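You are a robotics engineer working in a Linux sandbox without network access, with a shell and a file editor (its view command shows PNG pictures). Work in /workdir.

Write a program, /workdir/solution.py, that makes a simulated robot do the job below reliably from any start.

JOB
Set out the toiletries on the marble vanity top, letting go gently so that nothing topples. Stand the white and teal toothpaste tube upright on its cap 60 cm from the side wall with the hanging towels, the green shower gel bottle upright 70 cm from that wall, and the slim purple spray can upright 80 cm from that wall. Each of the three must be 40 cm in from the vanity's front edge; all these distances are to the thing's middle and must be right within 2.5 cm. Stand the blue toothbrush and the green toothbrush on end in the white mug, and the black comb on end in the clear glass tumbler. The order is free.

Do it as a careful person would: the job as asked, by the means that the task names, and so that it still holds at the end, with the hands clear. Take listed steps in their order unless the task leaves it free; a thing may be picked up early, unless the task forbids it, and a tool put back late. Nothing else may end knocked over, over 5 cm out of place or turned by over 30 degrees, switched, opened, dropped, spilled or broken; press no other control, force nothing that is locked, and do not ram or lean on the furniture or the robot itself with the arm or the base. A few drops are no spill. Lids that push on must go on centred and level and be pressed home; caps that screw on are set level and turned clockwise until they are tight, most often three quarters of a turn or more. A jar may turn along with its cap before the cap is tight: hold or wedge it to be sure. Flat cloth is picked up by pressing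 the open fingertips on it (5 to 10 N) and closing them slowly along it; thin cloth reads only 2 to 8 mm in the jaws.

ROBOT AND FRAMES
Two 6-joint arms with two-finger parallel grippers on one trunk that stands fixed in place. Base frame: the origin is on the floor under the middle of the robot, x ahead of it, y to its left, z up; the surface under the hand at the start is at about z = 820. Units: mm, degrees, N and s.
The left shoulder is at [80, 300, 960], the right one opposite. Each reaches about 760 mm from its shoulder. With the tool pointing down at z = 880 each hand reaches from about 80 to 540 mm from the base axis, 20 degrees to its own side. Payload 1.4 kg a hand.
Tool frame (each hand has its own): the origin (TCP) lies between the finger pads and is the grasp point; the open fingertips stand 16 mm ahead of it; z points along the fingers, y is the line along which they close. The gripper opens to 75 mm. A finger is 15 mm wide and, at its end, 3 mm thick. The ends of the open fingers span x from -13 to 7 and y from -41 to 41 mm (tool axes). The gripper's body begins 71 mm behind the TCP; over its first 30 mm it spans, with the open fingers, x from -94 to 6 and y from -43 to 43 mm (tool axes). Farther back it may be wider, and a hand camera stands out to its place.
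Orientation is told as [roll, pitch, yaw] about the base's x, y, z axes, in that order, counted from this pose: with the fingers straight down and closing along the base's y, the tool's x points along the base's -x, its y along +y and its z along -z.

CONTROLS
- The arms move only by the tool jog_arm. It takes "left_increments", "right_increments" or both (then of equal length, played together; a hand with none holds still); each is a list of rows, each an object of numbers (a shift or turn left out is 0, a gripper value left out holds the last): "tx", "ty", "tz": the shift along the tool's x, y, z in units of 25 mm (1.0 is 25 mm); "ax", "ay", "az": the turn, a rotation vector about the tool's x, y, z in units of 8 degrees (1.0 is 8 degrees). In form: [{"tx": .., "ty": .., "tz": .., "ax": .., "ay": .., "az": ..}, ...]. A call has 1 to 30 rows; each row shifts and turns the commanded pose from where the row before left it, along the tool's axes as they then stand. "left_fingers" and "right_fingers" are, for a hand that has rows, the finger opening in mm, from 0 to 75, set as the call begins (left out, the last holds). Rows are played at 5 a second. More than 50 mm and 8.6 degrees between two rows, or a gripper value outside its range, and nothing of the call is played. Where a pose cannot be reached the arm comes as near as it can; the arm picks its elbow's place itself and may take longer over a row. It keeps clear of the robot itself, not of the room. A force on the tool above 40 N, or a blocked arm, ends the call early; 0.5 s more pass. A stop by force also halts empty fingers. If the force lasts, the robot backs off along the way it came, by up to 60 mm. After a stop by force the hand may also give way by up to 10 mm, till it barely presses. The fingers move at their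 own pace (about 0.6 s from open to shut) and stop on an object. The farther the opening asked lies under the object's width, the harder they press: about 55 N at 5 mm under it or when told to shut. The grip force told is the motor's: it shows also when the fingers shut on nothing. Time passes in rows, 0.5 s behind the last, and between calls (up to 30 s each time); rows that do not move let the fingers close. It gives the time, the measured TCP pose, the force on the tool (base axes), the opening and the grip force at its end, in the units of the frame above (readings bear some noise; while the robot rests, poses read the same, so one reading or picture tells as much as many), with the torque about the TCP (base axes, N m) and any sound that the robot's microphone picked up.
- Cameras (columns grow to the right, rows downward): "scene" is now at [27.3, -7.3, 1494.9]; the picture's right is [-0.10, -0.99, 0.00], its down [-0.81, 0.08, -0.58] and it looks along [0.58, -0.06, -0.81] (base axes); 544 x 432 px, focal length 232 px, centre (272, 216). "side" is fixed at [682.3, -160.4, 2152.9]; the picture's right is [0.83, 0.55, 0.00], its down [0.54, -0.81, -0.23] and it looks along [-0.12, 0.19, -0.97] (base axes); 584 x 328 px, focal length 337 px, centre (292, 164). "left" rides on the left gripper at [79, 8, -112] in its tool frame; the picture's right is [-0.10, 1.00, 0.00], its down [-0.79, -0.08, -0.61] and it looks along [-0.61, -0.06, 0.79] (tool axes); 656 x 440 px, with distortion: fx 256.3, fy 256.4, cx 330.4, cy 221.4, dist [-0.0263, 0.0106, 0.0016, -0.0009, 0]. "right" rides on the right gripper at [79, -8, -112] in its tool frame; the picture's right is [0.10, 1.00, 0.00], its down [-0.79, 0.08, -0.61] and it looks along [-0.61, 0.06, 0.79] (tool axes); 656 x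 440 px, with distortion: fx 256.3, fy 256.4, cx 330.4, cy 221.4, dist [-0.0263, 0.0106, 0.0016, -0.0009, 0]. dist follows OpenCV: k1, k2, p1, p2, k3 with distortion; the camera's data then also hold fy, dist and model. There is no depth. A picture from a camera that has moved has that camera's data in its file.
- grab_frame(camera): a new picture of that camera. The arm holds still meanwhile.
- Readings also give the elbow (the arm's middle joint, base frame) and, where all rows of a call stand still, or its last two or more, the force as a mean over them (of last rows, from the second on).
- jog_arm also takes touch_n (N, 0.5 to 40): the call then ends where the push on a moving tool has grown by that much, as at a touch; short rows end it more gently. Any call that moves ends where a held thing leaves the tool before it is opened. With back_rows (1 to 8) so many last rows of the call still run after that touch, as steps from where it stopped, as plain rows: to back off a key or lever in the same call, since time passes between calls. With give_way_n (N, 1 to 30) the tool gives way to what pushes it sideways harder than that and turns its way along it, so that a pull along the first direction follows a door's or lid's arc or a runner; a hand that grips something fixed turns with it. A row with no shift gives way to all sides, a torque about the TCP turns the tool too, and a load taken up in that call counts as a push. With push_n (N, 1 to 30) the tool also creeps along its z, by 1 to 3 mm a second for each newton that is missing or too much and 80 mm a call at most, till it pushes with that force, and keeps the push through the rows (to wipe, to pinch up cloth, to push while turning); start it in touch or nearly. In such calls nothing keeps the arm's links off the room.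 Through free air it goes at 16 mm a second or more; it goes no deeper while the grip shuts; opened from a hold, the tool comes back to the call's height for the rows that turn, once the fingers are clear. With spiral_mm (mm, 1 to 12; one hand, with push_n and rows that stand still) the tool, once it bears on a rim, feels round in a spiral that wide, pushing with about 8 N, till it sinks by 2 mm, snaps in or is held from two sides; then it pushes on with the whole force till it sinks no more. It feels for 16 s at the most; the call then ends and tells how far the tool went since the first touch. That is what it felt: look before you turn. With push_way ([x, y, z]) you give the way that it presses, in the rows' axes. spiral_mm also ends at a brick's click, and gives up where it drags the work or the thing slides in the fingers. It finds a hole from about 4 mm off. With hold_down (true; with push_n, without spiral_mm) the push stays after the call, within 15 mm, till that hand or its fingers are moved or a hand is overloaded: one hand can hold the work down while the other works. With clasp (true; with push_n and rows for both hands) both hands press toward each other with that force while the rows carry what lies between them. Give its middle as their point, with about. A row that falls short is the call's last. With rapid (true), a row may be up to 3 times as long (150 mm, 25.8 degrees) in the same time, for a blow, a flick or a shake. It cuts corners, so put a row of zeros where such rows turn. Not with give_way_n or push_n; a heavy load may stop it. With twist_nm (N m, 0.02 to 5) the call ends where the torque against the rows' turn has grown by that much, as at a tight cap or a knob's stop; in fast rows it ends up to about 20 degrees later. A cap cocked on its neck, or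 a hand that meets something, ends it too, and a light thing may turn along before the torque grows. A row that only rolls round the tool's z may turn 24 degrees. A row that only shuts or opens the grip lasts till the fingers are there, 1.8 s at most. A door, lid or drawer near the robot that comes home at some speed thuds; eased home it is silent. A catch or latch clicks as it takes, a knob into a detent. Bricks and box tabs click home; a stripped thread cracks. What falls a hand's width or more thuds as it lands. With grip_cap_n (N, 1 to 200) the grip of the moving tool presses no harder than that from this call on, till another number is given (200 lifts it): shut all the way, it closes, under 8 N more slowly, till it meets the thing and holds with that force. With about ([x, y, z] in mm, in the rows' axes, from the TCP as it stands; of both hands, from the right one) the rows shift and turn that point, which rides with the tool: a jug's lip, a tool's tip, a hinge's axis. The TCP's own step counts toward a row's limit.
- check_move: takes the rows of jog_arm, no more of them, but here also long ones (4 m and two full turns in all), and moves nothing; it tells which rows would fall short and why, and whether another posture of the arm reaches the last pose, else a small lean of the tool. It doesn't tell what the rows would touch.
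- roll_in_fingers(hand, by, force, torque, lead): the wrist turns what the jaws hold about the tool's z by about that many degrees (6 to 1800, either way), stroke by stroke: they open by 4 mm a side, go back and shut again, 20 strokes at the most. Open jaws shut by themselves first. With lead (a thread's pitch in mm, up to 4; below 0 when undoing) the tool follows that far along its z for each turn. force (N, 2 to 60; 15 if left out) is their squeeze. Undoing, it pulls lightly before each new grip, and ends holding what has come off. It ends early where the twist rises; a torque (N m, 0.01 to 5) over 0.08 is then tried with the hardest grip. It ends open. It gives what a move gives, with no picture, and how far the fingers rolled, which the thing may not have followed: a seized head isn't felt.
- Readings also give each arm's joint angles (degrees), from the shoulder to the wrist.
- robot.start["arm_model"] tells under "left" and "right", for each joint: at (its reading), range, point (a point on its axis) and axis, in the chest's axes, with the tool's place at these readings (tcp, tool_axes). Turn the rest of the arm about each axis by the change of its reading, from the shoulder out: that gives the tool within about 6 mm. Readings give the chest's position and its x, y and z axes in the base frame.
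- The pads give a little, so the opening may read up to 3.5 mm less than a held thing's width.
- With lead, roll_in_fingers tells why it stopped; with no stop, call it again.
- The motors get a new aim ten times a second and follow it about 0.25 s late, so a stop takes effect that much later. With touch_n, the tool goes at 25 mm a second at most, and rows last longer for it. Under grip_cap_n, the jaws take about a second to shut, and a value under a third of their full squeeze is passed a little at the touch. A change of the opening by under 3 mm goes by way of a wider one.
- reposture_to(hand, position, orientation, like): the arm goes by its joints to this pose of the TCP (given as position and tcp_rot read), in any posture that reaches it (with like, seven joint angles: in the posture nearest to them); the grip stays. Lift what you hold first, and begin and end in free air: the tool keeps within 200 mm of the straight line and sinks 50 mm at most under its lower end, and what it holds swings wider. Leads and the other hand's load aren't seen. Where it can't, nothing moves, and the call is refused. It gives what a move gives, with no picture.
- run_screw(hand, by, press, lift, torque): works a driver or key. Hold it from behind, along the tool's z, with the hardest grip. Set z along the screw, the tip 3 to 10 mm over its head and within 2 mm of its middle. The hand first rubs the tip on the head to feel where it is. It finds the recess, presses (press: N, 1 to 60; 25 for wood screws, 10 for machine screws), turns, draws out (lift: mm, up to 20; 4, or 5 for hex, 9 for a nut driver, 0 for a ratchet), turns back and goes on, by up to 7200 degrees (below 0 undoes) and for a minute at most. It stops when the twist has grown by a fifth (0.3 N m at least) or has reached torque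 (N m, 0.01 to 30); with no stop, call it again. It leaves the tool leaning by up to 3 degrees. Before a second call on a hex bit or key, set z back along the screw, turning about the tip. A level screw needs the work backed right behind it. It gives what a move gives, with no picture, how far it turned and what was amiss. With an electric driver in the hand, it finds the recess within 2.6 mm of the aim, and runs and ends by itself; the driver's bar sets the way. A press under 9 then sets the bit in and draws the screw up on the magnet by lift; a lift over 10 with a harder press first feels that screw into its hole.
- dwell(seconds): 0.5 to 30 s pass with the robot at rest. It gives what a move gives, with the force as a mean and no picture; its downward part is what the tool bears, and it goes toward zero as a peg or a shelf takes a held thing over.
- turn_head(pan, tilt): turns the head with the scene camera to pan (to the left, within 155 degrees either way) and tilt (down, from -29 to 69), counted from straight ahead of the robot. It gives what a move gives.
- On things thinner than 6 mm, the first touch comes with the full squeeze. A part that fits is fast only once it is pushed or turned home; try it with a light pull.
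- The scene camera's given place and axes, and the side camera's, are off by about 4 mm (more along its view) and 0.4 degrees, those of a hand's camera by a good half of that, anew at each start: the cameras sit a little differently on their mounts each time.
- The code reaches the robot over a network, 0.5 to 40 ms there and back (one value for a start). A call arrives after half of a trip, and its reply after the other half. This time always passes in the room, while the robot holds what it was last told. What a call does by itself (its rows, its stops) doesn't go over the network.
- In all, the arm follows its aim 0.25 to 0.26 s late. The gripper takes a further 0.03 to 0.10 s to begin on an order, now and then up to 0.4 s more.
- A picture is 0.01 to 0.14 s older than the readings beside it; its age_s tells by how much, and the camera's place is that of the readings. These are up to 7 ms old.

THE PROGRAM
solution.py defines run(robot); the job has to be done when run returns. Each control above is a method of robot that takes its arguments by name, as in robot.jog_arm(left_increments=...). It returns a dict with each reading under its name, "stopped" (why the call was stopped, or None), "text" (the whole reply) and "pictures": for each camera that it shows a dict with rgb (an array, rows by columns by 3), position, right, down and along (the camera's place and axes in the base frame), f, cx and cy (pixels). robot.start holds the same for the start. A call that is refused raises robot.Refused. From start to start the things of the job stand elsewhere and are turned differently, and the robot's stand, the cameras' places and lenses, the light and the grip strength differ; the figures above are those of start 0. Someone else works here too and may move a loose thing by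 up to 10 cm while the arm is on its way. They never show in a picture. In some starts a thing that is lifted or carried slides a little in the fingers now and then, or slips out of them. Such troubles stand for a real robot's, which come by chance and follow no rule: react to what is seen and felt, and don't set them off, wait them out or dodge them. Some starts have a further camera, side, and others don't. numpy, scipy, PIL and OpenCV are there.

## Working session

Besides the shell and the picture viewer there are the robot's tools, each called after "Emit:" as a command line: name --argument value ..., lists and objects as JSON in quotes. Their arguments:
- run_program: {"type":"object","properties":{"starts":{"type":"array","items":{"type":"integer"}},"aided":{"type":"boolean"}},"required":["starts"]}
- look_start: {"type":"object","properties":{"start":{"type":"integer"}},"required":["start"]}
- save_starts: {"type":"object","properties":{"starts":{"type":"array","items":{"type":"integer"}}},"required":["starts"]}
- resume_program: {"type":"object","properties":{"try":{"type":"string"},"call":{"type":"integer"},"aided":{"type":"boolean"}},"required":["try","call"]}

Start 0 reads:
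t: 0.0
left_position: [397.0, 301.2, 885.4]
left_tcp_rot: [-0.3, 0.0, 0.1]
left_wrist_force: [0.8, 0.2, -0.1]
left_ft_torque: [-0.03, -0.01, 0.01]
left_finger_gap: 74.9
left_gripper_force: 0.2
left_joint angles: [-0.3, 26.7, 0.0, 93.2, 60.2, 89.7, -0.2]
left_elbow: [195.9, 298.9, 1198.4]
right_position: [397.2, -300.9, 884.7]
right_tcp_rot: [0.4, -0.1, 0.0]
right_wrist_force: [0.3, -1.2, 0.2]
right_ft_torque: [0.03, 0.03, 0.02]
right_finger_gap: 74.9
right_gripper_force: 0.0
right_joint angles: [-0.3, 26.8, 0.0, 93.3, 59.9, 89.6, -0.3]
right_elbow: [201.2, -301.4, 1196.1]
chest position: [0.0, -0.0, 959.9]
chest axes: [[1.0, 0.0, 0.0], [0.0, 1.0, 0.0], [0.0, 0.0, 1.0]]
head pan, tilt: [-5.7, 54.5]
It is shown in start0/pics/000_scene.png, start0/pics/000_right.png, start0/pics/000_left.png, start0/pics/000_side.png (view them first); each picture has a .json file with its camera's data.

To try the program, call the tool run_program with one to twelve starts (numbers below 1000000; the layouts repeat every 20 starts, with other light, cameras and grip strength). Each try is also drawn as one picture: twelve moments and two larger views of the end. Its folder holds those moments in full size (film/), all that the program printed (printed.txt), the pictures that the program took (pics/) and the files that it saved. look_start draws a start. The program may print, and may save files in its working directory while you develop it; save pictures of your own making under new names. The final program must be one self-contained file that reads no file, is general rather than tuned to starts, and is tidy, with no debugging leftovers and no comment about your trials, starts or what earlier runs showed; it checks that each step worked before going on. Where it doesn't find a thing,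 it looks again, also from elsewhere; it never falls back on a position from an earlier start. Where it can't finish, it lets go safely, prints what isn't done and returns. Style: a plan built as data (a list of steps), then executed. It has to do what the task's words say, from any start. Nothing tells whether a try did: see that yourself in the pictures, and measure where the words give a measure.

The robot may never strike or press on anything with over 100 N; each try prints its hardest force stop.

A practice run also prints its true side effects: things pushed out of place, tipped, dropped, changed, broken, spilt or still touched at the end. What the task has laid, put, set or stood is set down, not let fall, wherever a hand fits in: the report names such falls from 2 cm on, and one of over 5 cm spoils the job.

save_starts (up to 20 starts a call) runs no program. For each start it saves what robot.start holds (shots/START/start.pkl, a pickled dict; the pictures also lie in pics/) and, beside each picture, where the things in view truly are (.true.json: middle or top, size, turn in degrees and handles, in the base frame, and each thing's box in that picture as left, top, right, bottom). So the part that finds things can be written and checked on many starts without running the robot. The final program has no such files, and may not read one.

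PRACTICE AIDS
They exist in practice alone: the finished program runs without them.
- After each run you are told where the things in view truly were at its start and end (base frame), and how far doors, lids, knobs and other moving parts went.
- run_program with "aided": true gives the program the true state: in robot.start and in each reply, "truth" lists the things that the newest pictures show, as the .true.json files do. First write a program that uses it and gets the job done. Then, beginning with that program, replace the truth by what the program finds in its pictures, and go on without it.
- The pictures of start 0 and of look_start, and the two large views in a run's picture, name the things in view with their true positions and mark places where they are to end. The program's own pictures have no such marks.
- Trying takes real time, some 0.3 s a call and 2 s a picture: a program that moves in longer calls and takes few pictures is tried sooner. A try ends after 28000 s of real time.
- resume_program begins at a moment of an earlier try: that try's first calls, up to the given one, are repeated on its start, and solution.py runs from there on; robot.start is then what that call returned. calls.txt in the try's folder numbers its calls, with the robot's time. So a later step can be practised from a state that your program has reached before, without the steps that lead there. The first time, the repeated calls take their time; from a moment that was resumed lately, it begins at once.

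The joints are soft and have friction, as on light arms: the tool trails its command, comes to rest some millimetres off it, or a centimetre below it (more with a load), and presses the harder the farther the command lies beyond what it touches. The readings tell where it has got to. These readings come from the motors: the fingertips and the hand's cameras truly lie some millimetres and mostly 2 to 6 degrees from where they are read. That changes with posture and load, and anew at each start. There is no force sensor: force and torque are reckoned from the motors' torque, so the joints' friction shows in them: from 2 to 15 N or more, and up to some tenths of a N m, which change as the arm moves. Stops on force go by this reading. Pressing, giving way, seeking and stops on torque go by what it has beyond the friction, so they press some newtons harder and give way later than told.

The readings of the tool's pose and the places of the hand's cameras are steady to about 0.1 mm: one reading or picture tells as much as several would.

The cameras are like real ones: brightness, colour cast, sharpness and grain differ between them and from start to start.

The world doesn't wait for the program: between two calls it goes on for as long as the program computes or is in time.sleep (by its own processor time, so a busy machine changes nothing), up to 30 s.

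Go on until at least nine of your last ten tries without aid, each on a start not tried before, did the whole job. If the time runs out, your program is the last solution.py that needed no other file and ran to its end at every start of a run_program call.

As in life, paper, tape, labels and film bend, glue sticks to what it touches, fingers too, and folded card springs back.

```bash
cd /workdir; ls -laR . | head -60; cat start0/pics/*.json; nproc; free -g; python3 -V; python3 -c "import cv2, scipy, numpy; print(cv2.__version__, scipy.__version__, numpy.__version__)"; pip list 2>/dev/null
```

```text
.:
total 16
drwxr-xr-x  4 agent agent 4096 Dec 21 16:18 .
drwxr-xr-x 22 root  root  4096 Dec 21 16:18 ..
drwxr-xr-x  2 agent agent 4096 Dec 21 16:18 pics
drwxr-xr-x  3 agent agent 4096 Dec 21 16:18 start0

./pics:
total 8
drwxr-xr-x 2 agent agent 4096 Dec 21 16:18 .
drwxr-xr-x 4 agent agent 4096 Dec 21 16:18 ..

./start0:
total 12
drwxr-xr-x 3 agent agent 4096 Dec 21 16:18 .
drwxr-xr-x 4 agent agent 4096 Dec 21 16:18 ..
drwxr-xr-x 2 agent agent 4096 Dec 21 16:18 pics

./start0/pics:
total 1296
drwxr-xr-x 2 agent agent   4096 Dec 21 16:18 .
drwxr-xr-x 3 agent agent   4096 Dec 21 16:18 ..
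-rw-r--r-- 1 agent agent    276 Jan  1  1970 000_left.json
-rw-r--r-- 1 agent agent 342810 Jan  1  1970 000_left.png
-rw-r--r-- 1 agent agent    273 Jan  1  1970 000_right.json
-rw-r--r-- 1 agent agent 366156 Jan  1  1970 000_right.png
-rw-r--r-- 1 agent agent    190 Jan  1  1970 000_scene.json
-rw-r--r-- 1 agent agent 311161 Jan  1  1970 000_scene.png
-rw-r--r-- 1 agent agent    195 Jan  1  1970 000_side.json
-rw-r--r-- 1 agent agent 275633 Jan  1  1970 000_side.png
{"position": [317.7, 308.1, 998.7], "right": [0.0963, 0.9953, -0.0038], "down": [0.7879, -0.0739, 0.6114], "along": [0.6083, -0.0618, -0.7913], "f": 256.3, "cx": 330.4, "cy": 221.4, "fy": 256.4, "dist": [-0.0263, 0.0106, 0.0016, -0.0009, 0], "model": "radial", "age_s": 0.037}{"position": [317.9, -309.3, 997.2], "right": [-0.0985, 0.9951, 0.0083], "down": [0.7867, 0.0727, 0.6131], "along": [0.6095, 0.0669, -0.79], "f": 256.3, "cx": 330.4, "cy": 221.4, "fy": 256.4, "dist": [-0.0263, 0.0106, 0.0016, -0.0009, 0], "model": "radial", "age_s": 0.019}{"position": [27.3, -7.3, 1494.9], "right": [-0.0999, -0.995, 0.0], "down": [-0.81, 0.0814, -0.5807], "along": [0.5778, -0.058, -0.8141], "f": 232.1, "cx": 272.0, "cy": 216.0, "age_s": 0.05}{"position": [682.3, -160.4, 2152.9], "right": [0.834, 0.5518, 0.0], "down": [0.5375, -0.8125, -0.2259], "along": [-0.1246, 0.1884, -0.9742], "f": 336.6, "cx": 292.0, "cy": 164.0, "age_s": 0.054}2
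               total        used        free      shared  buff/cache   available
Mem:               3           0           3           0           0           3
Swap:              0           0           0
Python 3.13.15
4.12.0 1.16.1 2.3.5
```

View /workdir/start0/pics/000_scene.png

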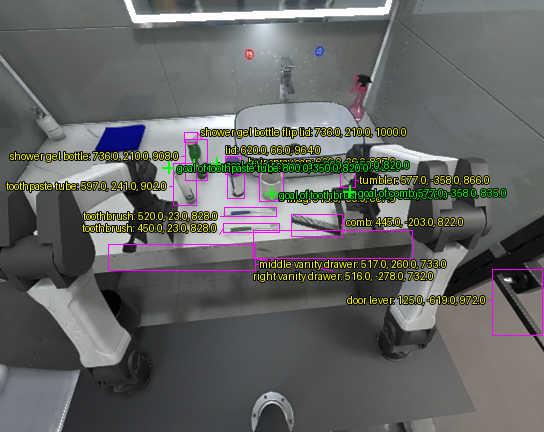

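View /workdir/start0/pics/000_right.png

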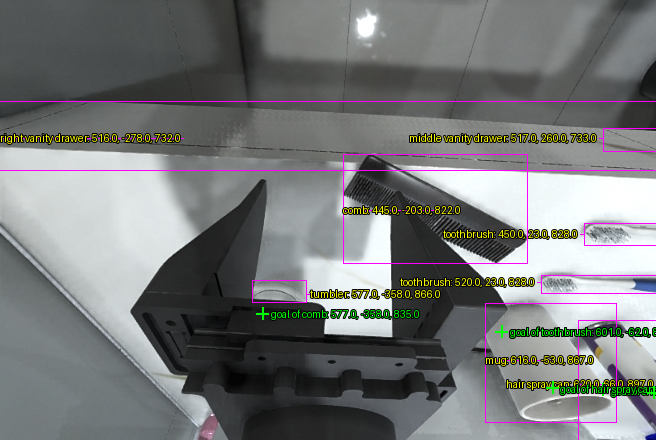

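View /workdir/start0/pics/000_left.png

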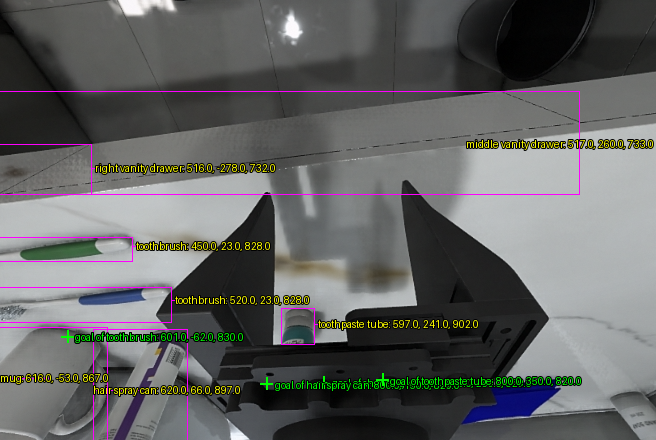

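View /workdir/start0/pics/000_side.png

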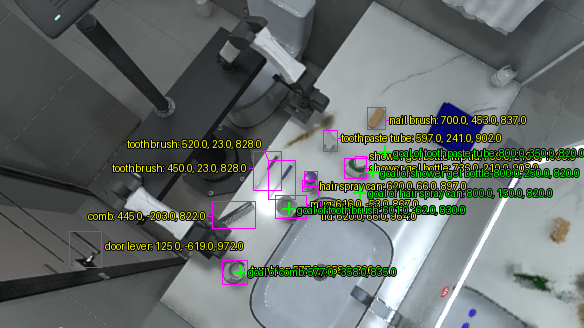

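Emit:
save_starts --starts '[0,1,2,3,4,5,6,7,8,9,10,11,12,13,14,15,16,17,18,19]'

```text
shots/0: start.pkl, pics/000_scene.true.json, pics/000_right.true.json, pics/000_left.true.json, pics/000_side.true.json
shots/1: start.pkl, pics/000_scene.true.json, pics/000_right.true.json, pics/000_left.true.json, pics/000_side.true.json
shots/2: start.pkl, pics/000_scene.true.json, pics/000_right.true.json, pics/000_left.true.json, pics/000_side.true.json
shots/3: start.pkl, pics/000_scene.true.json, pics/000_right.true.json, pics/000_left.true.json, pics/000_side.true.json
shots/4: start.pkl, pics/000_scene.true.json, pics/000_right.true.json, pics/000_left.true.json, pics/000_side.true.json
shots/5: start.pkl, pics/000_scene.true.json, pics/000_right.true.json, pics/000_left.true.json, pics/000_side.true.json
shots/6: start.pkl, pics/000_scene.true.json, pics/000_right.true.json, pics/000_left.true.json, pics/000_side.true.json
shots/7: start.pkl, pics/000_scene.true.json, pics/000_right.true.json, pics/000_left.true.json, pics/000_side.true.json
shots/8: start.pkl, pics/000_scene.true.json, pics/000_right.true.json, pics/000_left.true.json, pics/000_side.true.json
shots/9: start.pkl, pics/000_scene.true.json, pics/000_right.true.json, pics/000_left.true.json, pics/000_side.true.json
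shots/10: start.pkl, pics/000_scene.true.json, pics/000_right.true.json, pics/000_left.true.json, pics/000_side.true.json
shots/11: start.pkl, pics/000_scene.true.json, pics/000_right.true.json, pics/000_left.true.json, pics/000_side.true.json
shots/12: start.pkl, pics/000_scene.true.json, pics/000_right.true.json, pics/000_left.true.json, pics/000_side.true.json
shots/13: start.pkl, pics/000_scene.true.json, pics/000_right.true.json, pics/000_left.true.json, pics/000_side.true.json
shots/14: start.pkl, pics/000_scene.true.json, pics/000_right.true.json, pics/000_left.true.json, pics/000_side.true.json
shots/15: start.pkl, pics/000_scene.true.json, pics/000_right.true.json, pics/000_left.true.json, pics/000_side.true.json
shots/16: start.pkl, pics/000_scene.true.json, pics/000_right.true.json, pics/000_left.true.json, pics/000_side.true.json
shots/17: start.pkl, pics/000_scene.true.json, pics/000_right.true.json, pics/000_left.true.json, pics/000_side.true.json
shots/18: start.pkl, pics/000_scene.true.json, pics/000_right.true.json, pics/000_left.true.json, pics/000_side.true.json
shots/19: start.pkl, pics/000_scene.true.json, pics/000_right.true.json, pics/000_left.true.json, pics/000_side.true.json
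```

```bash
cd /workdir; ls shots/0 shots/0/pics; cat shots/0/pics/000_scene.true.json; echo; cat shots/0/pics/000_side.true.json; echo; python3 -c "
import pickle,pprint
d=pickle.load(open('shots/0/start.pkl','rb'))
for k,v in d.items():
    if k=='pictures':
        for c,p in v.items(): print(c,{a:(b.shape if hasattr(b,'shape') else b) for a,b in p.items()})
    else: print(k, ':', v)
"
```

```text
shots/0:
pics
start.pkl

shots/0/pics:
000_left.json
000_left.png
000_left.true.json
000_right.json
000_right.png
000_right.true.json
000_scene.json
000_scene.png
000_scene.true.json
000_side.json
000_side.png
000_side.true.json
{"time_s": 0.0, "things": [{"name": "shower gel bottle", "centre": [736.0, 210.0, 908.0], "size": [68.0, 42.0, 175.0], "yaw": 0.0, "tilt": 0, "foot_top_z": [820.0, 995.0], "box": [185, 139, 207, 180]}, {"name": "vanity top", "top": [880.0, 480.0, 820.0], "size": [780.0, 440.0], "yaw": -90.0}, {"name": "hair spray can", "centre": [620.0, 66.0, 897.0], "size": [48.0, 48.0, 154.0], "yaw": 64.0, "tilt": 0, "foot_top_z": [820.0, 974.0], "box": [227, 170, 244, 198]}, {"name": "toothpaste tube", "centre": [597.0, 241.0, 902.0], "size": [56.0, 36.0, 165.0], "yaw": 164.0, "tilt": 0, "foot_top_z": [820.0, 985.0], "box": [173, 163, 196, 205]}, {"name": "toothbrush", "centre": [520.0, 23.0, 828.0], "size": [190.0, 15.0, 17.0], "yaw": -90.0, "tilt": 0, "foot_top_z": [820.0, 837.0], "handles": [[520.0, 61.0, 824.0]], "box": [224, 207, 276, 216]}, {"name": "mug", "centre": [616.0, -53.0, 867.0], "size": [116.0, 78.0, 95.0], "yaw": 30.0, "tilt": 0, "foot_top_z": [820.0, 915.0], "handles": [[663.0, -26.0, 875.0]], "box": [259, 168, 283, 201]}, {"name": "toothbrush", "centre": [450.0, 23.0, 828.0], "size": [190.0, 15.0, 17.0], "yaw": -90.0, "tilt": 0, "foot_top_z":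 [820.0, 837.0], "handles": [[450.0, 61.0, 824.0]], "box": [223, 223, 279, 232]}, {"name": "comb", "centre": [445.0, -203.0, 822.0], "size": [175.0, 40.0, 4.0], "yaw": 66.0, "tilt": 0, "foot_top_z": [820.0, 824.0], "box": [291, 214, 342, 236]}, {"name": "tumbler", "centre": [577.0, -358.0, 866.0], "size": [80.0, 78.0, 92.0], "yaw": -27.0, "tilt": 0, "foot_top_z": [820.0, 912.0], "box": [340, 168, 355, 187]}, {"name": "right vanity drawer", "centre": [516.0, -278.0, 732.0], "handles": [[407.0, -278.0, 694.0]], "moves": "slides", "axis": [-1.0, 0.0, 0.0], "now": 0.0, "shut_open": [0.0, 300.0], "box": [253, 230, 412, 258]}, {"name": "middle vanity drawer", "centre": [517.0, 260.0, 733.0], "handles": [[407.0, 260.0, 694.0]], "moves": "slides", "axis": [-1.0, 0.0, 0.0], "now": 0.0, "shut_open": [0.0, 300.0], "box": [108, 244, 255, 270]}, {"name": "lid", "centre": [620.0, 66.0, 964.0], "size": [48.0, 48.0, 43.0], "yaw": 64.0, "tilt": 0, "foot_top_z": [943.0, 986.0], "box": [225, 156, 241, 174]}, {"name": "nail brush", "centre": [700.0, 453.0, 837.0], "size": [95.0, 36.0, 34.0], "yaw": -90.0, "tilt": 0, "foot_top_z": [820.0, 854.0]}, {"name": "shower gel bottle flip lid", "centre": [736.0, 210.0, 1000.0], "handles": [[736.0, 189.0, 997.0]], "moves": "turns", "axis": [-1.0, 0.0, 0.0], "pivot": [736.0, 230.0, 997.0], "now": -0.0, "shut_open": [0.0, 150.0], "box": [184, 132, 197, 142]}, {"name": "door lever", "centre": [125.0, -619.0, 972.0], "handles": [[86.0, -553.0, 972.0], [86.0, -685.0, 972.0]], "moves": "turns", "axis": [0.0, -1.0, 0.0], "pivot": [156.0, -607.0, 972.0], "now": -0.0, "shut_open": [0.0, 35.0], "box": [492, 269, 542, 335]}]}
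{"time_s": 0.0, "things": [{"name": "shower gel bottle", "centre": [736.0, 210.0, 908.0], "size": [68.0, 42.0, 175.0], "yaw": 0.0, "tilt": 0, "foot_top_z": [820.0, 995.0], "box": [344, 158, 366, 178]}, {"name": "vanity top", "top": [880.0, 480.0, 820.0], "size": [780.0, 440.0], "yaw": -90.0}, {"name": "hair spray can", "centre": [620.0, 66.0, 897.0], "size": [48.0, 48.0, 154.0], "yaw": 64.0, "tilt": 0, "foot_top_z": [820.0, 974.0], "box": [302, 180, 315, 191]}, {"name": "toothpaste tube", "centre": [597.0, 241.0, 902.0], "size": [56.0, 36.0, 165.0], "yaw": 164.0, "tilt": 0, "foot_top_z": [820.0, 985.0], "box": [323, 130, 337, 151]}, {"name": "toothbrush", "centre": [520.0, 23.0, 828.0], "size": [190.0, 15.0, 17.0], "yaw": -90.0, "tilt": 0, "foot_top_z": [820.0, 837.0], "handles": [[520.0, 61.0, 824.0]], "box": [268, 160, 295, 199]}, {"name": "mug", "centre": [616.0, -53.0, 867.0], "size": [116.0, 78.0, 95.0], "yaw": 30.0, "tilt": 0, "foot_top_z": [820.0, 915.0], "handles": [[663.0, -26.0, 875.0]], "box": [275, 195, 306, 218]}, {"name": "toothbrush", "centre": [450.0, 23.0, 828.0], "size": [190.0, 15.0, 17.0], "yaw": -90.0, "tilt": 0, "foot_top_z": [820.0, 837.0], "handles": [[450.0, 61.0, 824.0]], "box": [253, 151, 281, 190]}, {"name": "comb", "centre": [445.0, -203.0, 822.0], "size": [175.0, 40.0, 4.0], "yaw": 66.0, "tilt": 0, "foot_top_z": [820.0, 824.0], "box": [212, 201, 255, 228]}, {"name": "tumbler", "centre": [577.0, -358.0, 866.0], "size": [80.0, 78.0, 92.0], "yaw": -27.0, "tilt": 0, "foot_top_z": [820.0, 912.0], "box": [222, 260, 247, 284]}, {"name": "right vanity drawer", "centre": [516.0, -278.0, 732.0], "handles": [[407.0, -278.0, 694.0]], "moves": "slides", "axis": [-1.0, 0.0, 0.0], "now": 0.0, "shut_open": [0.0, 300.0]}, {"name": "middle vanity drawer", "centre":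 [517.0, 260.0, 733.0], "handles": [[407.0, 260.0, 694.0]], "moves": "slides", "axis": [-1.0, 0.0, 0.0], "now": 0.0, "shut_open": [0.0, 300.0]}, {"name": "lid", "centre": [620.0, 66.0, 964.0], "size": [48.0, 48.0, 43.0], "yaw": 64.0, "tilt": 0, "foot_top_z": [943.0, 986.0], "box": [304, 171, 317, 186]}, {"name": "nail brush", "centre": [700.0, 453.0, 837.0], "size": [95.0, 36.0, 34.0], "yaw": -90.0, "tilt": 0, "foot_top_z": [820.0, 854.0], "box": [367, 107, 385, 129]}, {"name": "shower gel bottle flip lid", "centre": [736.0, 210.0, 1000.0], "handles": [[736.0, 189.0, 997.0]], "moves": "turns", "axis": [-1.0, 0.0, 0.0], "pivot": [736.0, 230.0, 997.0], "now": -0.0, "shut_open": [0.0, 150.0], "box": [355, 156, 366, 167]}, {"name": "door lever", "centre": [125.0, -619.0, 972.0], "handles": [[86.0, -553.0, 972.0], [86.0, -685.0, 972.0]], "moves": "turns", "axis": [0.0, -1.0, 0.0], "pivot": [156.0, -607.0, 972.0], "now": -0.0, "shut_open": [0.0, 35.0], "box": [69, 231, 101, 267]}]}
stopped : None
text : t: 0.0
left_position: [397.0, 301.2, 885.4]
left_tcp_rot: [-0.3, 0.0, 0.1]
left_wrist_force: [0.8, 0.2, -0.1]
left_ft_torque: [-0.03, -0.01, 0.01]
left_finger_gap: 74.9
left_gripper_force: 0.2
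left_joint angles: [-0.3, 26.7, 0.0, 93.2, 60.2, 89.7, -0.2]
left_elbow: [195.9, 298.9, 1198.4]
right_position: [397.2, -300.9, 884.7]
right_tcp_rot: [0.4, -0.1, 0.0]
right_wrist_force: [0.3, -1.2, 0.2]
right_ft_torque: [0.03, 0.03, 0.02]
right_finger_gap: 74.9
right_gripper_force: 0.0
right_joint angles: [-0.3, 26.8, 0.0, 93.3, 59.9, 89.6, -0.3]
right_elbow: [201.2, -301.4, 1196.1]
chest position: [0.0, -0.0, 959.9]
chest axes: [[1.0, 0.0, 0.0], [0.0, 1.0, 0.0], [0.0, 0.0, 1.0]]
head pan, tilt: [-5.7, 54.5]
t : 0.0
left_position : [397.0, 301.2, 885.4]
left_tcp_rot : [-0.3, 0.0, 0.1]
left_wrist_force : [0.8, 0.2, -0.1]
left_ft_torque : [-0.03, -0.01, 0.01]
left_finger_gap : 74.9
left_gripper_force : 0.2
left_joint angles : [-0.3, 26.7, 0.0, 93.2, 60.2, 89.7, -0.2]
left_elbow : [195.9, 298.9, 1198.4]
right_position : [397.2, -300.9, 884.7]
right_tcp_rot : [0.4, -0.1, 0.0]
right_wrist_force : [0.3, -1.2, 0.2]
right_ft_torque : [0.03, 0.03, 0.02]
right_finger_gap : 74.9
right_gripper_force : 0.0
right_joint angles : [-0.3, 26.8, 0.0, 93.3, 59.9, 89.6, -0.3]
right_elbow : [201.2, -301.4, 1196.1]
chest position : [0.0, -0.0, 959.9]
chest axes : [[1.0, 0.0, 0.0], [0.0, 1.0, 0.0], [0.0, 0.0, 1.0]]
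head pan, tilt : [-5.7, 54.5]
scene {'position': (3,), 'right': (3,), 'down': (3,), 'along': (3,), 'f': 232.1, 'cx': 272.0, 'cy': 216.0, 'age_s': 0.05, 'rgb': (432, 544, 3)}
right {'position': (3,), 'right': (3,), 'down': (3,), 'along': (3,), 'f': 256.3, 'cx': 330.4, 'cy': 221.4, 'fy': 256.4, 'dist': (5,), 'model': 'radial', 'age_s': 0.019, 'rgb': (440, 656, 3)}
left {'position': (3,), 'right': (3,), 'down': (3,), 'along': (3,), 'f': 256.3, 'cx': 330.4, 'cy': 221.4, 'fy': 256.4, 'dist': (5,), 'model': 'radial', 'age_s': 0.037, 'rgb': (440, 656, 3)}
side {'position': (3,), 'right': (3,), 'down': (3,), 'along': (3,), 'f': 336.6, 'cx': 292.0, 'cy': 164.0, 'age_s': 0.054, 'rgb': (328, 584, 3)}
arm_model : {'left': {'at': [-0.26, 26.72, 0.0, 93.15, 60.17, 89.74, -0.21], 'range': [[-148.0, 173.0], [-88.0, 118.0], [0.0, 0.0], [2.0, 175.0], [-88.0, 88.0], [2.0, 178.0], [-118.0, 118.0]], 'point': [[60.0, 300.0, -40.9], [80.0, 300.1, 0.0], [80.0, 300.1, 0.0], [198.7, 300.6, 235.8], [441.0, 301.7, 165.8], [480.5, 301.9, 91.8], [441.0, 301.6, 56.5]], 'axis': [[0.0, 0.0, -1.0], [-0.0046, 1.0, 0.0], [0.0, 0.0, 0.0], [-0.0046, 1.0, 0.0], [-0.0046, 1.0, 0.0], [1.0, 0.0046, -0.0008], [0.0008, 0.0045, 1.0]], 'slides': [False, False, False, False, False, False, False], 'tcp': [396.9, 301.0, -74.5], 'tool_axes': [[-1.0, -0.0009, 0.0008], [-0.0009, 1.0, -0.0045], [-0.0008, -0.0045, -1.0]]}, 'right': {'at': [-0.32, 26.76, 0.0, 93.31, 59.88, 89.57, -0.34], 'range': [[-148.0, 173.0], [-88.0, 118.0], [0.0, 0.0], [2.0, 175.0], [-88.0, 88.0], [2.0, 178.0], [-118.0, 118.0]], 'point': [[60.0, -300.0, -40.9], [80.0, -300.1, 0.0], [80.0, -300.1, 0.0], [198.9, -300.7, 235.7], [441.0, -302.1, 164.9], [480.5, -302.3, 91.0], [441.1, -301.8, 55.6]], 'axis': [[0.0, 0.0, 1.0], [0.0055, 1.0, 0.0], [0.0, 0.0,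 0.0], [0.0055, 1.0, 0.0], [0.0055, 1.0, 0.0], [-1.0, 0.0055, -0.001], [0.001, 0.0074, -1.0]], 'slides': [False, False, False, False, False, False, False], 'tcp': [397.2, -300.9, -75.4], 'tool_axes': [[-1.0, -0.0004, -0.001], [-0.0004, 1.0, 0.0074], [0.001, 0.0074, -1.0]]}}
```

```bash
cd /workdir; mkdir -p dev; cat > dev/listall.py <<'E'
import json,glob,pickle
for s in range(20):
    T={}
    for f in sorted(glob.glob(f'shots/{s}/pics/*.true.json')):
        for t in json.load(open(f))['things']:
            T[(t['name'],tuple(t.get('centre',t.get('top'))))]=t
    d=pickle.load(open(f'shots/{s}/start.pkl','rb'))
    print('==',s,list(d['pictures']),d['head pan, tilt'],d['left_position'],d['right_position'], d['pictures']['scene']['f'])
    for k in sorted(T):
        t=T[k]
        if 'door' in k[0] or 'lid' in k[0] or 'right van' in k[0]: continue
        print('  ',k[0],[int(v) for v in k[1]],[int(v) for v in t.get('size',[])],t.get('yaw'),t.get('tilt') or '',t.get('axis',''))
E
python3 dev/listall.py
```

```text
== 0 ['scene', 'right', 'left', 'side'] [-5.7, 54.5] [397.0, 301.2, 885.4] [397.2, -300.9, 884.7] 232.1
   comb [445, -203, 822] [175, 40, 4] 66.0  
   hair spray can [620, 66, 897] [48, 48, 154] 64.0  
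   middle vanity drawer [517, 260, 733] [] None  [-1.0, 0.0, 0.0]
   mug [616, -53, 867] [116, 78, 95] 30.0  
   nail brush [700, 453, 837] [95, 36, 34] -90.0  
   shower gel bottle [736, 210, 908] [68, 42, 175] 0.0  
   toothbrush [450, 23, 828] [190, 15, 17] -90.0  
   toothbrush [520, 23, 828] [190, 15, 17] -90.0  
   toothpaste tube [597, 241, 902] [56, 36, 165] 164.0  
   tumbler [577, -358, 866] [80, 78, 92] -27.0  
   vanity top [880, 480, 820] [780, 440] -90.0  
== 1 ['scene', 'right', 'left', 'side'] [-4.8, 49.9] [392.7, 297.2, 883.3] [394.8, -299.9, 885.1] 215.2
   comb [388, -223, 822] [175, 40, 4] -70.0  
   hair spray can [588, 65, 897] [48, 48, 154] -43.0  
   middle vanity drawer [467, 310, 733] [] None  [-1.0, 0.0, 0.0]
   mug [564, -120, 867] [116, 78, 95] 95.0  
   nail brush [650, 420, 837] [95, 36, 34] -90.0  
   shower gel bottle [672, 329, 908] [68, 42, 175] 0.0  
   toothbrush [400, -10, 828] [190, 15, 17] -90.0  
   toothbrush [470, -10, 828] [190, 15, 17] -90.0  
   toothpaste tube [582, 161, 902] [56, 36, 165] 112.0  
   tumbler [536, -354, 866] [80, 78, 92] -102.0  
   vanity top [830, 530, 820] [780, 440] -90.0  
== 2 ['scene', 'right', 'left', 'side'] [7.3, 42.7] [262.3, 588.2, 887.4] [397.8, -300.0, 884.7] 263.8
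   comb [443, -77, 822] [175, 40, 4] 74.0  
   hair spray can [642, 201, 897] [48, 48, 154] -147.0  
   left vanity drawer [518, 710, 733] [] None  [-1.0, 0.0, 0.0]
   middle vanity drawer [517, 260, 733] [] None  [-1.0, 0.0, 0.0]
   mug [613, 8, 867] [116, 78, 95] 4.0  
   nail brush [700, 589, 837] [95, 36, 34] -90.0  
   shower gel bottle [664, 374, 908] [68, 42, 175] 0.0  
   toothbrush [450, 159, 828] [190, 15, 17] -90.0  
   toothbrush [533, 162, 828] [190, 15, 17] -59.0  
   toothpaste tube [482, 431, 902] [56, 36, 165] 28.0  
   tumbler [577, -228, 866] [80, 78, 92] -43.0  
   vanity top [880, 480, 820] [780, 440] -90.0  
== 3 ['scene', 'right', 'left', 'side'] [1.0, 46.7] [397.8, 302.6, 886.5] [397.8, -302.3, 884.6] 234.1
   comb [373, -144, 822] [175, 40, 4] -81.0  
   hair spray can [545, 73, 897] [48, 48, 154] 14.0  
   middle vanity drawer [467, 310, 733] [] None  [-1.0, 0.0, 0.0]
   mug [523, -188, 867] [116, 78, 95] -137.0  
   nail brush [650, 485, 837] [95, 36, 34] -90.0  
   shower gel bottle [689, 267, 908] [68, 42, 175] 0.0  
   toothbrush [400, 55, 828] [190, 15, 17] -90.0  
   toothbrush [470, 55, 828] [190, 15, 17] -90.0  
   toothpaste tube [585, 198, 902] [56, 36, 165] -159.0  
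   tumbler [526, -333, 866] [80, 78, 92] 64.0  
   vanity top [830, 530, 820] [780, 440] -90.0  
== 4 ['scene', 'right', 'left', 'side'] [4.6, 55.9] [398.0, 299.6, 885.9] [399.4, -297.4, 884.9] 263.3
   comb [394, -181, 822] [175, 40, 4] -60.0  
   hair spray can [552, 58, 897] [48, 48, 154] -76.0  
   middle vanity drawer [467, 310, 733] [] None  [-1.0, 0.0, 0.0]
   mug [551, -79, 867] [116, 78, 95] -6.0  
   nail brush [650, 460, 837] [95, 36, 34] -90.0  
   shower gel bottle [667, 298, 908] [68, 42, 175] 0.0  
   toothbrush [400, 30, 828] [190, 15, 17] -90.0  
   toothbrush [470, 30, 828] [190, 15, 17] -90.0  
   toothpaste tube [433, 159, 902] [56, 36, 165] -2.0  
   tumbler [521, -274, 866] [80, 78, 92] -13.0  
   vanity top [830, 530, 820] [780, 440] -90.0  
== 5 ['scene', 'right', 'left', 'side'] [18.8, 50.4] [231.7, 609.2, 883.7] [398.0, -300.7, 884.6] 221.6
   comb [391, -75, 822] [175, 40, 4] 95.0  
   hair spray can [578, 320, 897] [48, 48, 154] -122.0  
   left vanity drawer [468, 760, 733] [] None  [-1.0, 0.0, 0.0]
   middle vanity drawer [467, 310, 733] [] None  [-1.0, 0.0, 0.0]
   mug [491, 46, 867] [116, 78, 95] 11.0  
   nail brush [650, 633, 837] [95, 36, 34] -90.0  
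   shower gel bottle [717, 463, 908] [68, 42, 175] 0.0  
   toothbrush [400, 203, 828] [190, 15, 17] -90.0  
   toothbrush [470, 203, 828] [190, 15, 17] -90.0  
   toothpaste tube [540, 468, 902] [56, 36, 165] 34.0  
   tumbler [523, -145, 866] [80, 78, 92] 160.0  
   vanity top [830, 530, 820] [780, 440] -90.0  
== 6 ['scene', 'right', 'left', 'side'] [29.6, 53.1] [213.4, 619.7, 890.6] [393.9, -297.7, 884.7] 208.1
   comb [400, 38, 822] [175, 40, 4] -90.0  
   hair spray can [586, 370, 897] [48, 48, 154] -81.0  
   left vanity drawer [468, 760, 733] [] None  [-1.0, 0.0, 0.0]
   middle vanity drawer [467, 310, 733] [] None  [-1.0, 0.0, 0.0]
   mug [512, 101, 867] [116, 78, 95] 13.0  
   nail brush [650, 688, 837] [95, 36, 34] -90.0  
   shower gel bottle [678, 548, 908] [68, 42, 175] 0.0  
   toothbrush [400, 258, 828] [190, 15, 17] -90.0  
   toothbrush [533, 268, 828] [190, 15, 17] 18.0  
   toothpaste tube [388, 403, 902] [56, 36, 165] -29.0  
   tumbler [519, -74, 866] [80, 78, 92] 151.0  
   vanity top [830, 530, 820] [780, 440] -90.0  
== 7 ['scene', 'right', 'left', 'side'] [10.2, 52.1] [234.8, 609.3, 892.8] [398.2, -298.7, 884.6] 235.9
   comb [329, -96, 822] [175, 40, 4] 77.0  
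   hair spray can [547, 245, 897] [48, 48, 154] -7.0  
   left vanity drawer [418, 710, 733] [] None  [-1.0, 0.0, 0.0]
   middle vanity drawer [417, 260, 733] [] None  [-1.0, 0.0, 0.0]
   mug [536, 100, 867] [116, 78, 95] -8.0  
   nail brush [600, 626, 837] [95, 36, 34] -90.0  
   shower gel bottle [679, 407, 908] [68, 42, 175] 0.0  
   toothbrush [350, 196, 828] [190, 15, 17] -90.0  
   toothbrush [420, 196, 828] [190, 15, 17] -90.0  
   toothpaste tube [364, 418, 902] [56, 36, 165] 104.0  
   tumbler [516, -38, 866] [80, 78, 92] -41.0  
   vanity top [780, 480, 820] [780, 440] -90.0  
== 8 ['scene', 'right', 'left', 'side'] [9.7, 57.3] [244.4, 599.4, 886.3] [306.0, -298.9, 884.2] 281.1
   comb [307, -35, 822] [175, 40, 4] 68.0  
   hair spray can [484, 242, 897] [48, 48, 154] 92.0  
   left vanity drawer [368, 660, 733] [] None  [-1.0, 0.0, 0.0]
   middle vanity drawer [367, 210, 733] [] None  [-1.0, 0.0, 0.0]
   mug [499, 58, 867] [116, 78, 95] 75.0  
   nail brush [550, 602, 837] [95, 36, 34] -90.0  
   shower gel bottle [516, 360, 908] [68, 42, 175] 0.0  
   toothbrush [300, 172, 828] [190, 15, 17] -90.0  
   toothbrush [370, 172, 828] [190, 15, 17] -90.0  
   toothpaste tube [422, 377, 902] [56, 36, 165] -132.0  
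   tumbler [457, -219, 866] [80, 78, 92] 5.0  
   vanity top [730, 430, 820] [780, 440] -90.0  
== 9 ['scene', 'right', 'left', 'side'] [6.4, 59.6] [306.9, 299.8, 884.5] [395.9, -300.0, 884.0] 232.9
   comb [338, -152, 822] [175, 40, 4] -66.0  
   hair spray can [479, 237, 897] [48, 48, 154] 160.0  
   middle vanity drawer [417, 260, 733] [] None  [-1.0, 0.0, 0.0]
   mug [522, 125, 867] [116, 78, 95] 70.0  
   nail brush [600, 594, 837] [95, 36, 34] -90.0  
   shower gel bottle [657, 484, 908] [68, 42, 175] 0.0  
   toothbrush [350, 164, 828] [190, 15, 17] -90.0  
   toothbrush [420, 164, 828] [190, 15, 17] -90.0  
   toothpaste tube [421, 345, 902] [56, 36, 165] -69.0  
   tumbler [463, -108, 866] [80, 78, 92] -27.0  
   vanity top [780, 480, 820] [780, 440] -90.0  
== 10 ['scene', 'right', 'left', 'side'] [-0.4, 48.9] [243.3, 600.6, 885.8] [399.7, -299.5, 883.9] 207.2
   comb [324, -115, 822] [175, 40, 4] 80.0  
   hair spray can [480, 228, 897] [48, 48, 154] -150.0  
   left vanity drawer [418, 710, 733] [] None  [-1.0, 0.0, 0.0]
   middle vanity drawer [417, 260, 733] [] None  [-1.0, 0.0, 0.0]
   mug [485, -6, 867] [116, 78, 95] -11.0  
   nail brush [600, 580, 837] [95, 36, 34] -90.0  
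   shower gel bottle [555, 465, 908] [68, 42, 175] 0.0  
   toothbrush [350, 150, 828] [190, 15, 17] -90.0  
   toothbrush [420, 150, 828] [190, 15, 17] -90.0  
   toothpaste tube [501, 337, 902] [56, 36, 165] -101.0  
   tumbler [467, -117, 866] [80, 78, 92] -164.0  
   vanity top [780, 480, 820] [780, 440] -90.0  
== 11 ['scene', 'right', 'left', 'side'] [1.0, 57.2] [398.1, 298.7, 886.2] [398.9, -299.5, 885.7] 269.0
   comb [351, -180, 822] [175, 40, 4] -111.0  
   hair spray can [470, 119, 897] [48, 48, 154] 91.0  
   left vanity drawer [418, 710, 733] [] None  [-1.0, 0.0, 0.0]
   middle vanity drawer [417, 260, 733] [] None  [-1.0, 0.0, 0.0]
   mug [504, -36, 867] [116, 78, 95] 102.0  
   nail brush [600, 488, 837] [95, 36, 34] -90.0  
   shower gel bottle [694, 317, 908] [68, 42, 175] 0.0  
   toothbrush [350, 58, 828] [190, 15, 17] -90.0  
   toothbrush [420, 58, 828] [190, 15, 17] -90.0  
   toothpaste tube [526, 308, 902] [56, 36, 165] -97.0  
   tumbler [497, -289, 866] [80, 78, 92] 105.0  
   vanity top [780, 480, 820] [780, 440] -90.0  
== 12 ['scene', 'right', 'left', 'side'] [-0.6, 57.3] [307.3, 298.0, 885.5] [398.2, -298.6, 884.5] 243.1
   comb [397, -134, 822] [175, 40, 4] 80.0  
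   hair spray can [535, 181, 897] [48, 48, 154] 179.0  
   middle vanity drawer [467, 310, 733] [] None  [-1.0, 0.0, 0.0]
   mug [552, 0, 867] [116, 78, 95] 78.0  
   nail brush [650, 555, 837] [95, 36, 34] -90.0  
   shower gel bottle [652, 340, 908] [68, 42, 175] 0.0  
   toothbrush [400, 125, 828] [190, 15, 17] -90.0  
   toothbrush [470, 125, 828] [190, 15, 17] -90.0  
   toothpaste tube [455, 313, 902] [56, 36, 165] -49.0  
   tumbler [533, -267, 866] [80, 78, 92] -94.0  
   vanity top [830, 530, 820] [780, 440] -90.0  
== 13 ['scene', 'right', 'left', 'side'] [33.9, 59.4] [305.5, 302.5, 885.8] [393.6, -298.2, 883.9] 228.8
   comb [297, 107, 822] [175, 40, 4] 56.0  
   hair spray can [470, 343, 897] [48, 48, 154] -109.0  
   left vanity drawer [368, 710, 733] [] None  [-1.0, 0.0, 0.0]
   middle vanity drawer [367, 260, 733] [] None  [-1.0, 0.0, 0.0]
   mug [450, 153, 867] [116, 78, 95] 75.0  
   shower gel bottle [669, 527, 908] [68, 42, 175] 0.0  
   toothbrush [284, 329, 828] [190, 15, 17] 93.0  
   toothbrush [370, 308, 828] [190, 15, 17] -90.0  
   toothpaste tube [415, 488, 902] [56, 36, 165] 178.0  
   tumbler [474, -23, 866] [80, 78, 92] 119.0  
   vanity top [730, 480, 820] [780, 440] -90.0  
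== 14 ['scene', 'right', 'left', 'side'] [-2.0, 55.0] [396.8, 300.5, 887.4] [397.6, -299.4, 884.7] 282.2
   comb [419, -310, 822] [175, 40, 4] -177.0  
   hair spray can [523, 33, 897] [48, 48, 154] -155.0  
   middle vanity drawer [467, 310, 733] [] None  [-1.0, 0.0, 0.0]
   mug [549, -187, 867] [116, 78, 95] -29.0  
   nail brush [650, 417, 837] [95, 36, 34] -90.0  
   shower gel bottle [680, 323, 908] [68, 42, 175] 0.0  
   toothbrush [393, 6, 828] [190, 15, 17] 79.0  
   toothbrush [470, -13, 828] [190, 15, 17] -90.0  
   toothpaste tube [577, 138, 902] [56, 36, 165] -67.0  
   tumbler [573, -316, 866] [80, 78, 92] 72.0  
   vanity top [830, 530, 820] [780, 440] -90.0  
== 15 ['scene', 'right', 'left', 'side'] [12.2, 56.4] [271.0, 588.7, 890.2] [308.5, -302.1, 885.5] 269.7
   comb [320, -100, 822] [175, 40, 4] -90.0  
   hair spray can [525, 67, 897] [48, 48, 154] 163.0  
   left vanity drawer [418, 710, 733] [] None  [-1.0, 0.0, 0.0]
   middle vanity drawer [417, 260, 733] [] None  [-1.0, 0.0, 0.0]
   mug [496, -83, 867] [116, 78, 95] -9.0  
   nail brush [570, 550, 837] [95, 36, 34] -90.0  
   shower gel bottle [599, 318, 908] [68, 42, 175] 0.0  
   toothbrush [320, 120, 828] [190, 15, 17] -90.0  
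   toothbrush [417, 138, 828] [190, 15, 17] 128.0  
   toothpaste tube [399, 394, 902] [56, 36, 165] 11.0  
   tumbler [418, -226, 866] [80, 78, 92] -28.0  
   vanity top [780, 480, 820] [780, 440] -90.0  
== 16 ['scene', 'right', 'left', 'side'] [7.1, 51.1] [247.2, 601.9, 881.1] [397.4, -299.2, 884.5] 227.9
   comb [419, 56, 822] [175, 40, 4] -92.0  
   full flush button [-44, 837, 705] [] None  [0.0, 0.0, -1.0]
   hair spray can [624, 246, 897] [48, 48, 154] 48.0  
   half flush button [-66, 837, 705] [] None  [0.0, 0.0, -1.0]
   left vanity drawer [518, 710, 733] [] None  [-1.0, 0.0, 0.0]
   mug [617, 37, 867] [116, 78, 95] 34.0  
   shower gel bottle [672, 423, 908] [68, 42, 175] 0.0  
   toothbrush [450, 256, 828] [190, 15, 17] -90.0  
   toothbrush [520, 256, 828] [190, 15, 17] -90.0  
   toothpaste tube [601, 345, 902] [56, 36, 165] -152.0  
   tumbler [581, -148, 866] [80, 78, 92] -36.0  
   vanity top [880, 480, 820] [780, 440] -90.0  
== 17 ['scene', 'right', 'left', 'side'] [-0.5, 59.7] [306.2, 300.1, 884.9] [396.5, -303.0, 884.3] 223.5
   comb [357, -183, 822] [175, 40, 4] -109.0  
   hair spray can [509, 187, 897] [48, 48, 154] -104.0  
   middle vanity drawer [417, 260, 733] [] None  [-1.0, 0.0, 0.0]
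   mug [524, -104, 868] [116, 78, 95] 66.0  
   nail brush [600, 490, 837] [95, 36, 34] -90.0  
   shower gel bottle [641, 393, 908] [68, 42, 175] 0.0  
   toothbrush [350, 60, 828] [190, 15, 17] -90.0  
   toothbrush [425, 87, 828] [190, 15, 17] 105.0  
   toothpaste tube [488, 323, 902] [56, 36, 165] 134.0  
   tumbler [521, -337, 866] [80, 78, 92] 141.0  
   vanity top [780, 480, 820] [780, 440] -90.0  
== 18 ['scene', 'right', 'left', 'side'] [-3.0, 51.0] [302.1, 298.1, 888.1] [397.3, -302.9, 883.5] 261.3
   comb [384, -160, 822] [175, 40, 4] -99.0  
   hair spray can [548, 42, 897] [48, 48, 154] 132.0  
   middle vanity drawer [467, 310, 733] [] None  [-1.0, 0.0, 0.0]
   mug [535, -137, 867] [116, 78, 95] 58.0  
   nail brush [650, 494, 837] [95, 36, 34] -90.0  
   shower gel bottle [653, 197, 908] [68, 42, 175] 0.0  
   toothbrush [400, 64, 828] [190, 15, 17] -90.0  
   toothbrush [470, 64, 828] [190, 15, 17] -90.0  
   toothpaste tube [493, 272, 902] [56, 36, 165] 70.0  
   tumbler [539, -324, 866] [80, 78, 92] 154.0  
   vanity top [830, 530, 820] [780, 440] -90.0  
== 19 ['scene', 'right', 'left', 'side'] [-7.1, 51.6] [399.0, 300.2, 887.1] [397.8, -297.5, 884.4] 244.0
   comb [378, -287, 822] [175, 40, 4] -84.0  
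   hair spray can [551, -19, 897] [48, 48, 154] 92.0  
   middle vanity drawer [467, 310, 733] [] None  [-1.0, 0.0, 0.0]
   mug [500, -185, 867] [116, 78, 95] 143.0  
   nail brush [650, 433, 837] [95, 36, 34] -90.0  
   shower gel bottle [678, 171, 908] [68, 42, 175] 0.0  
   toothbrush [400, 3, 828] [190, 15, 17] -90.0  
   toothbrush [470, 3, 828] [190, 15, 17] -90.0  
   toothpaste tube [580, 100, 902] [56, 36, 165] 19.0  
   tumbler [572, -387, 866] [80, 78, 92] -132.0  
   vanity top [830, 530, 820] [780, 440] -90.0  
```

```bash
cd /workdir; cat > dev/mont.py <<'E'
import sys,cv2,numpy as np
# mont.py out cols scale files...
out=sys.argv[1];cols=int(sys.argv[2]);sc=float(sys.argv[3]);fs=sys.argv[4:]
ims=[cv2.imread(f) for f in fs]
ims=[cv2.resize(i,None,fx=sc,fy=sc,interpolation=cv2.INTER_CUBIC if sc>1 else cv2.INTER_AREA) for i in ims]
h=max(i.shape[0] for i in ims);w=max(i.shape[1] for i in ims)
rows=(len(ims)+cols-1)//cols
M=np.zeros((rows*h,cols*w,3),np.uint8)
for k,i in enumerate(ims):
    r,c=divmod(k,cols);M[r*h:r*h+i.shape[0],c*w:c*w+i.shape[1]]=i
    cv2.putText(M,'/'.join(fs[k].split('/')[-3:]),(c*w+3,r*h+12),0,0.4,(0,255,255),1)
cv2.imwrite(out,M)
E
python3 dev/mont.py /tmp/m.png 3 1 shots/{0,1,2,3,4,5,6,7,8}/pics/000_scene.png; python3 dev/mont.py /tmp/m2.png 1 3 shots/0/pics/000_scene.png
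```

```text
(no output)
```

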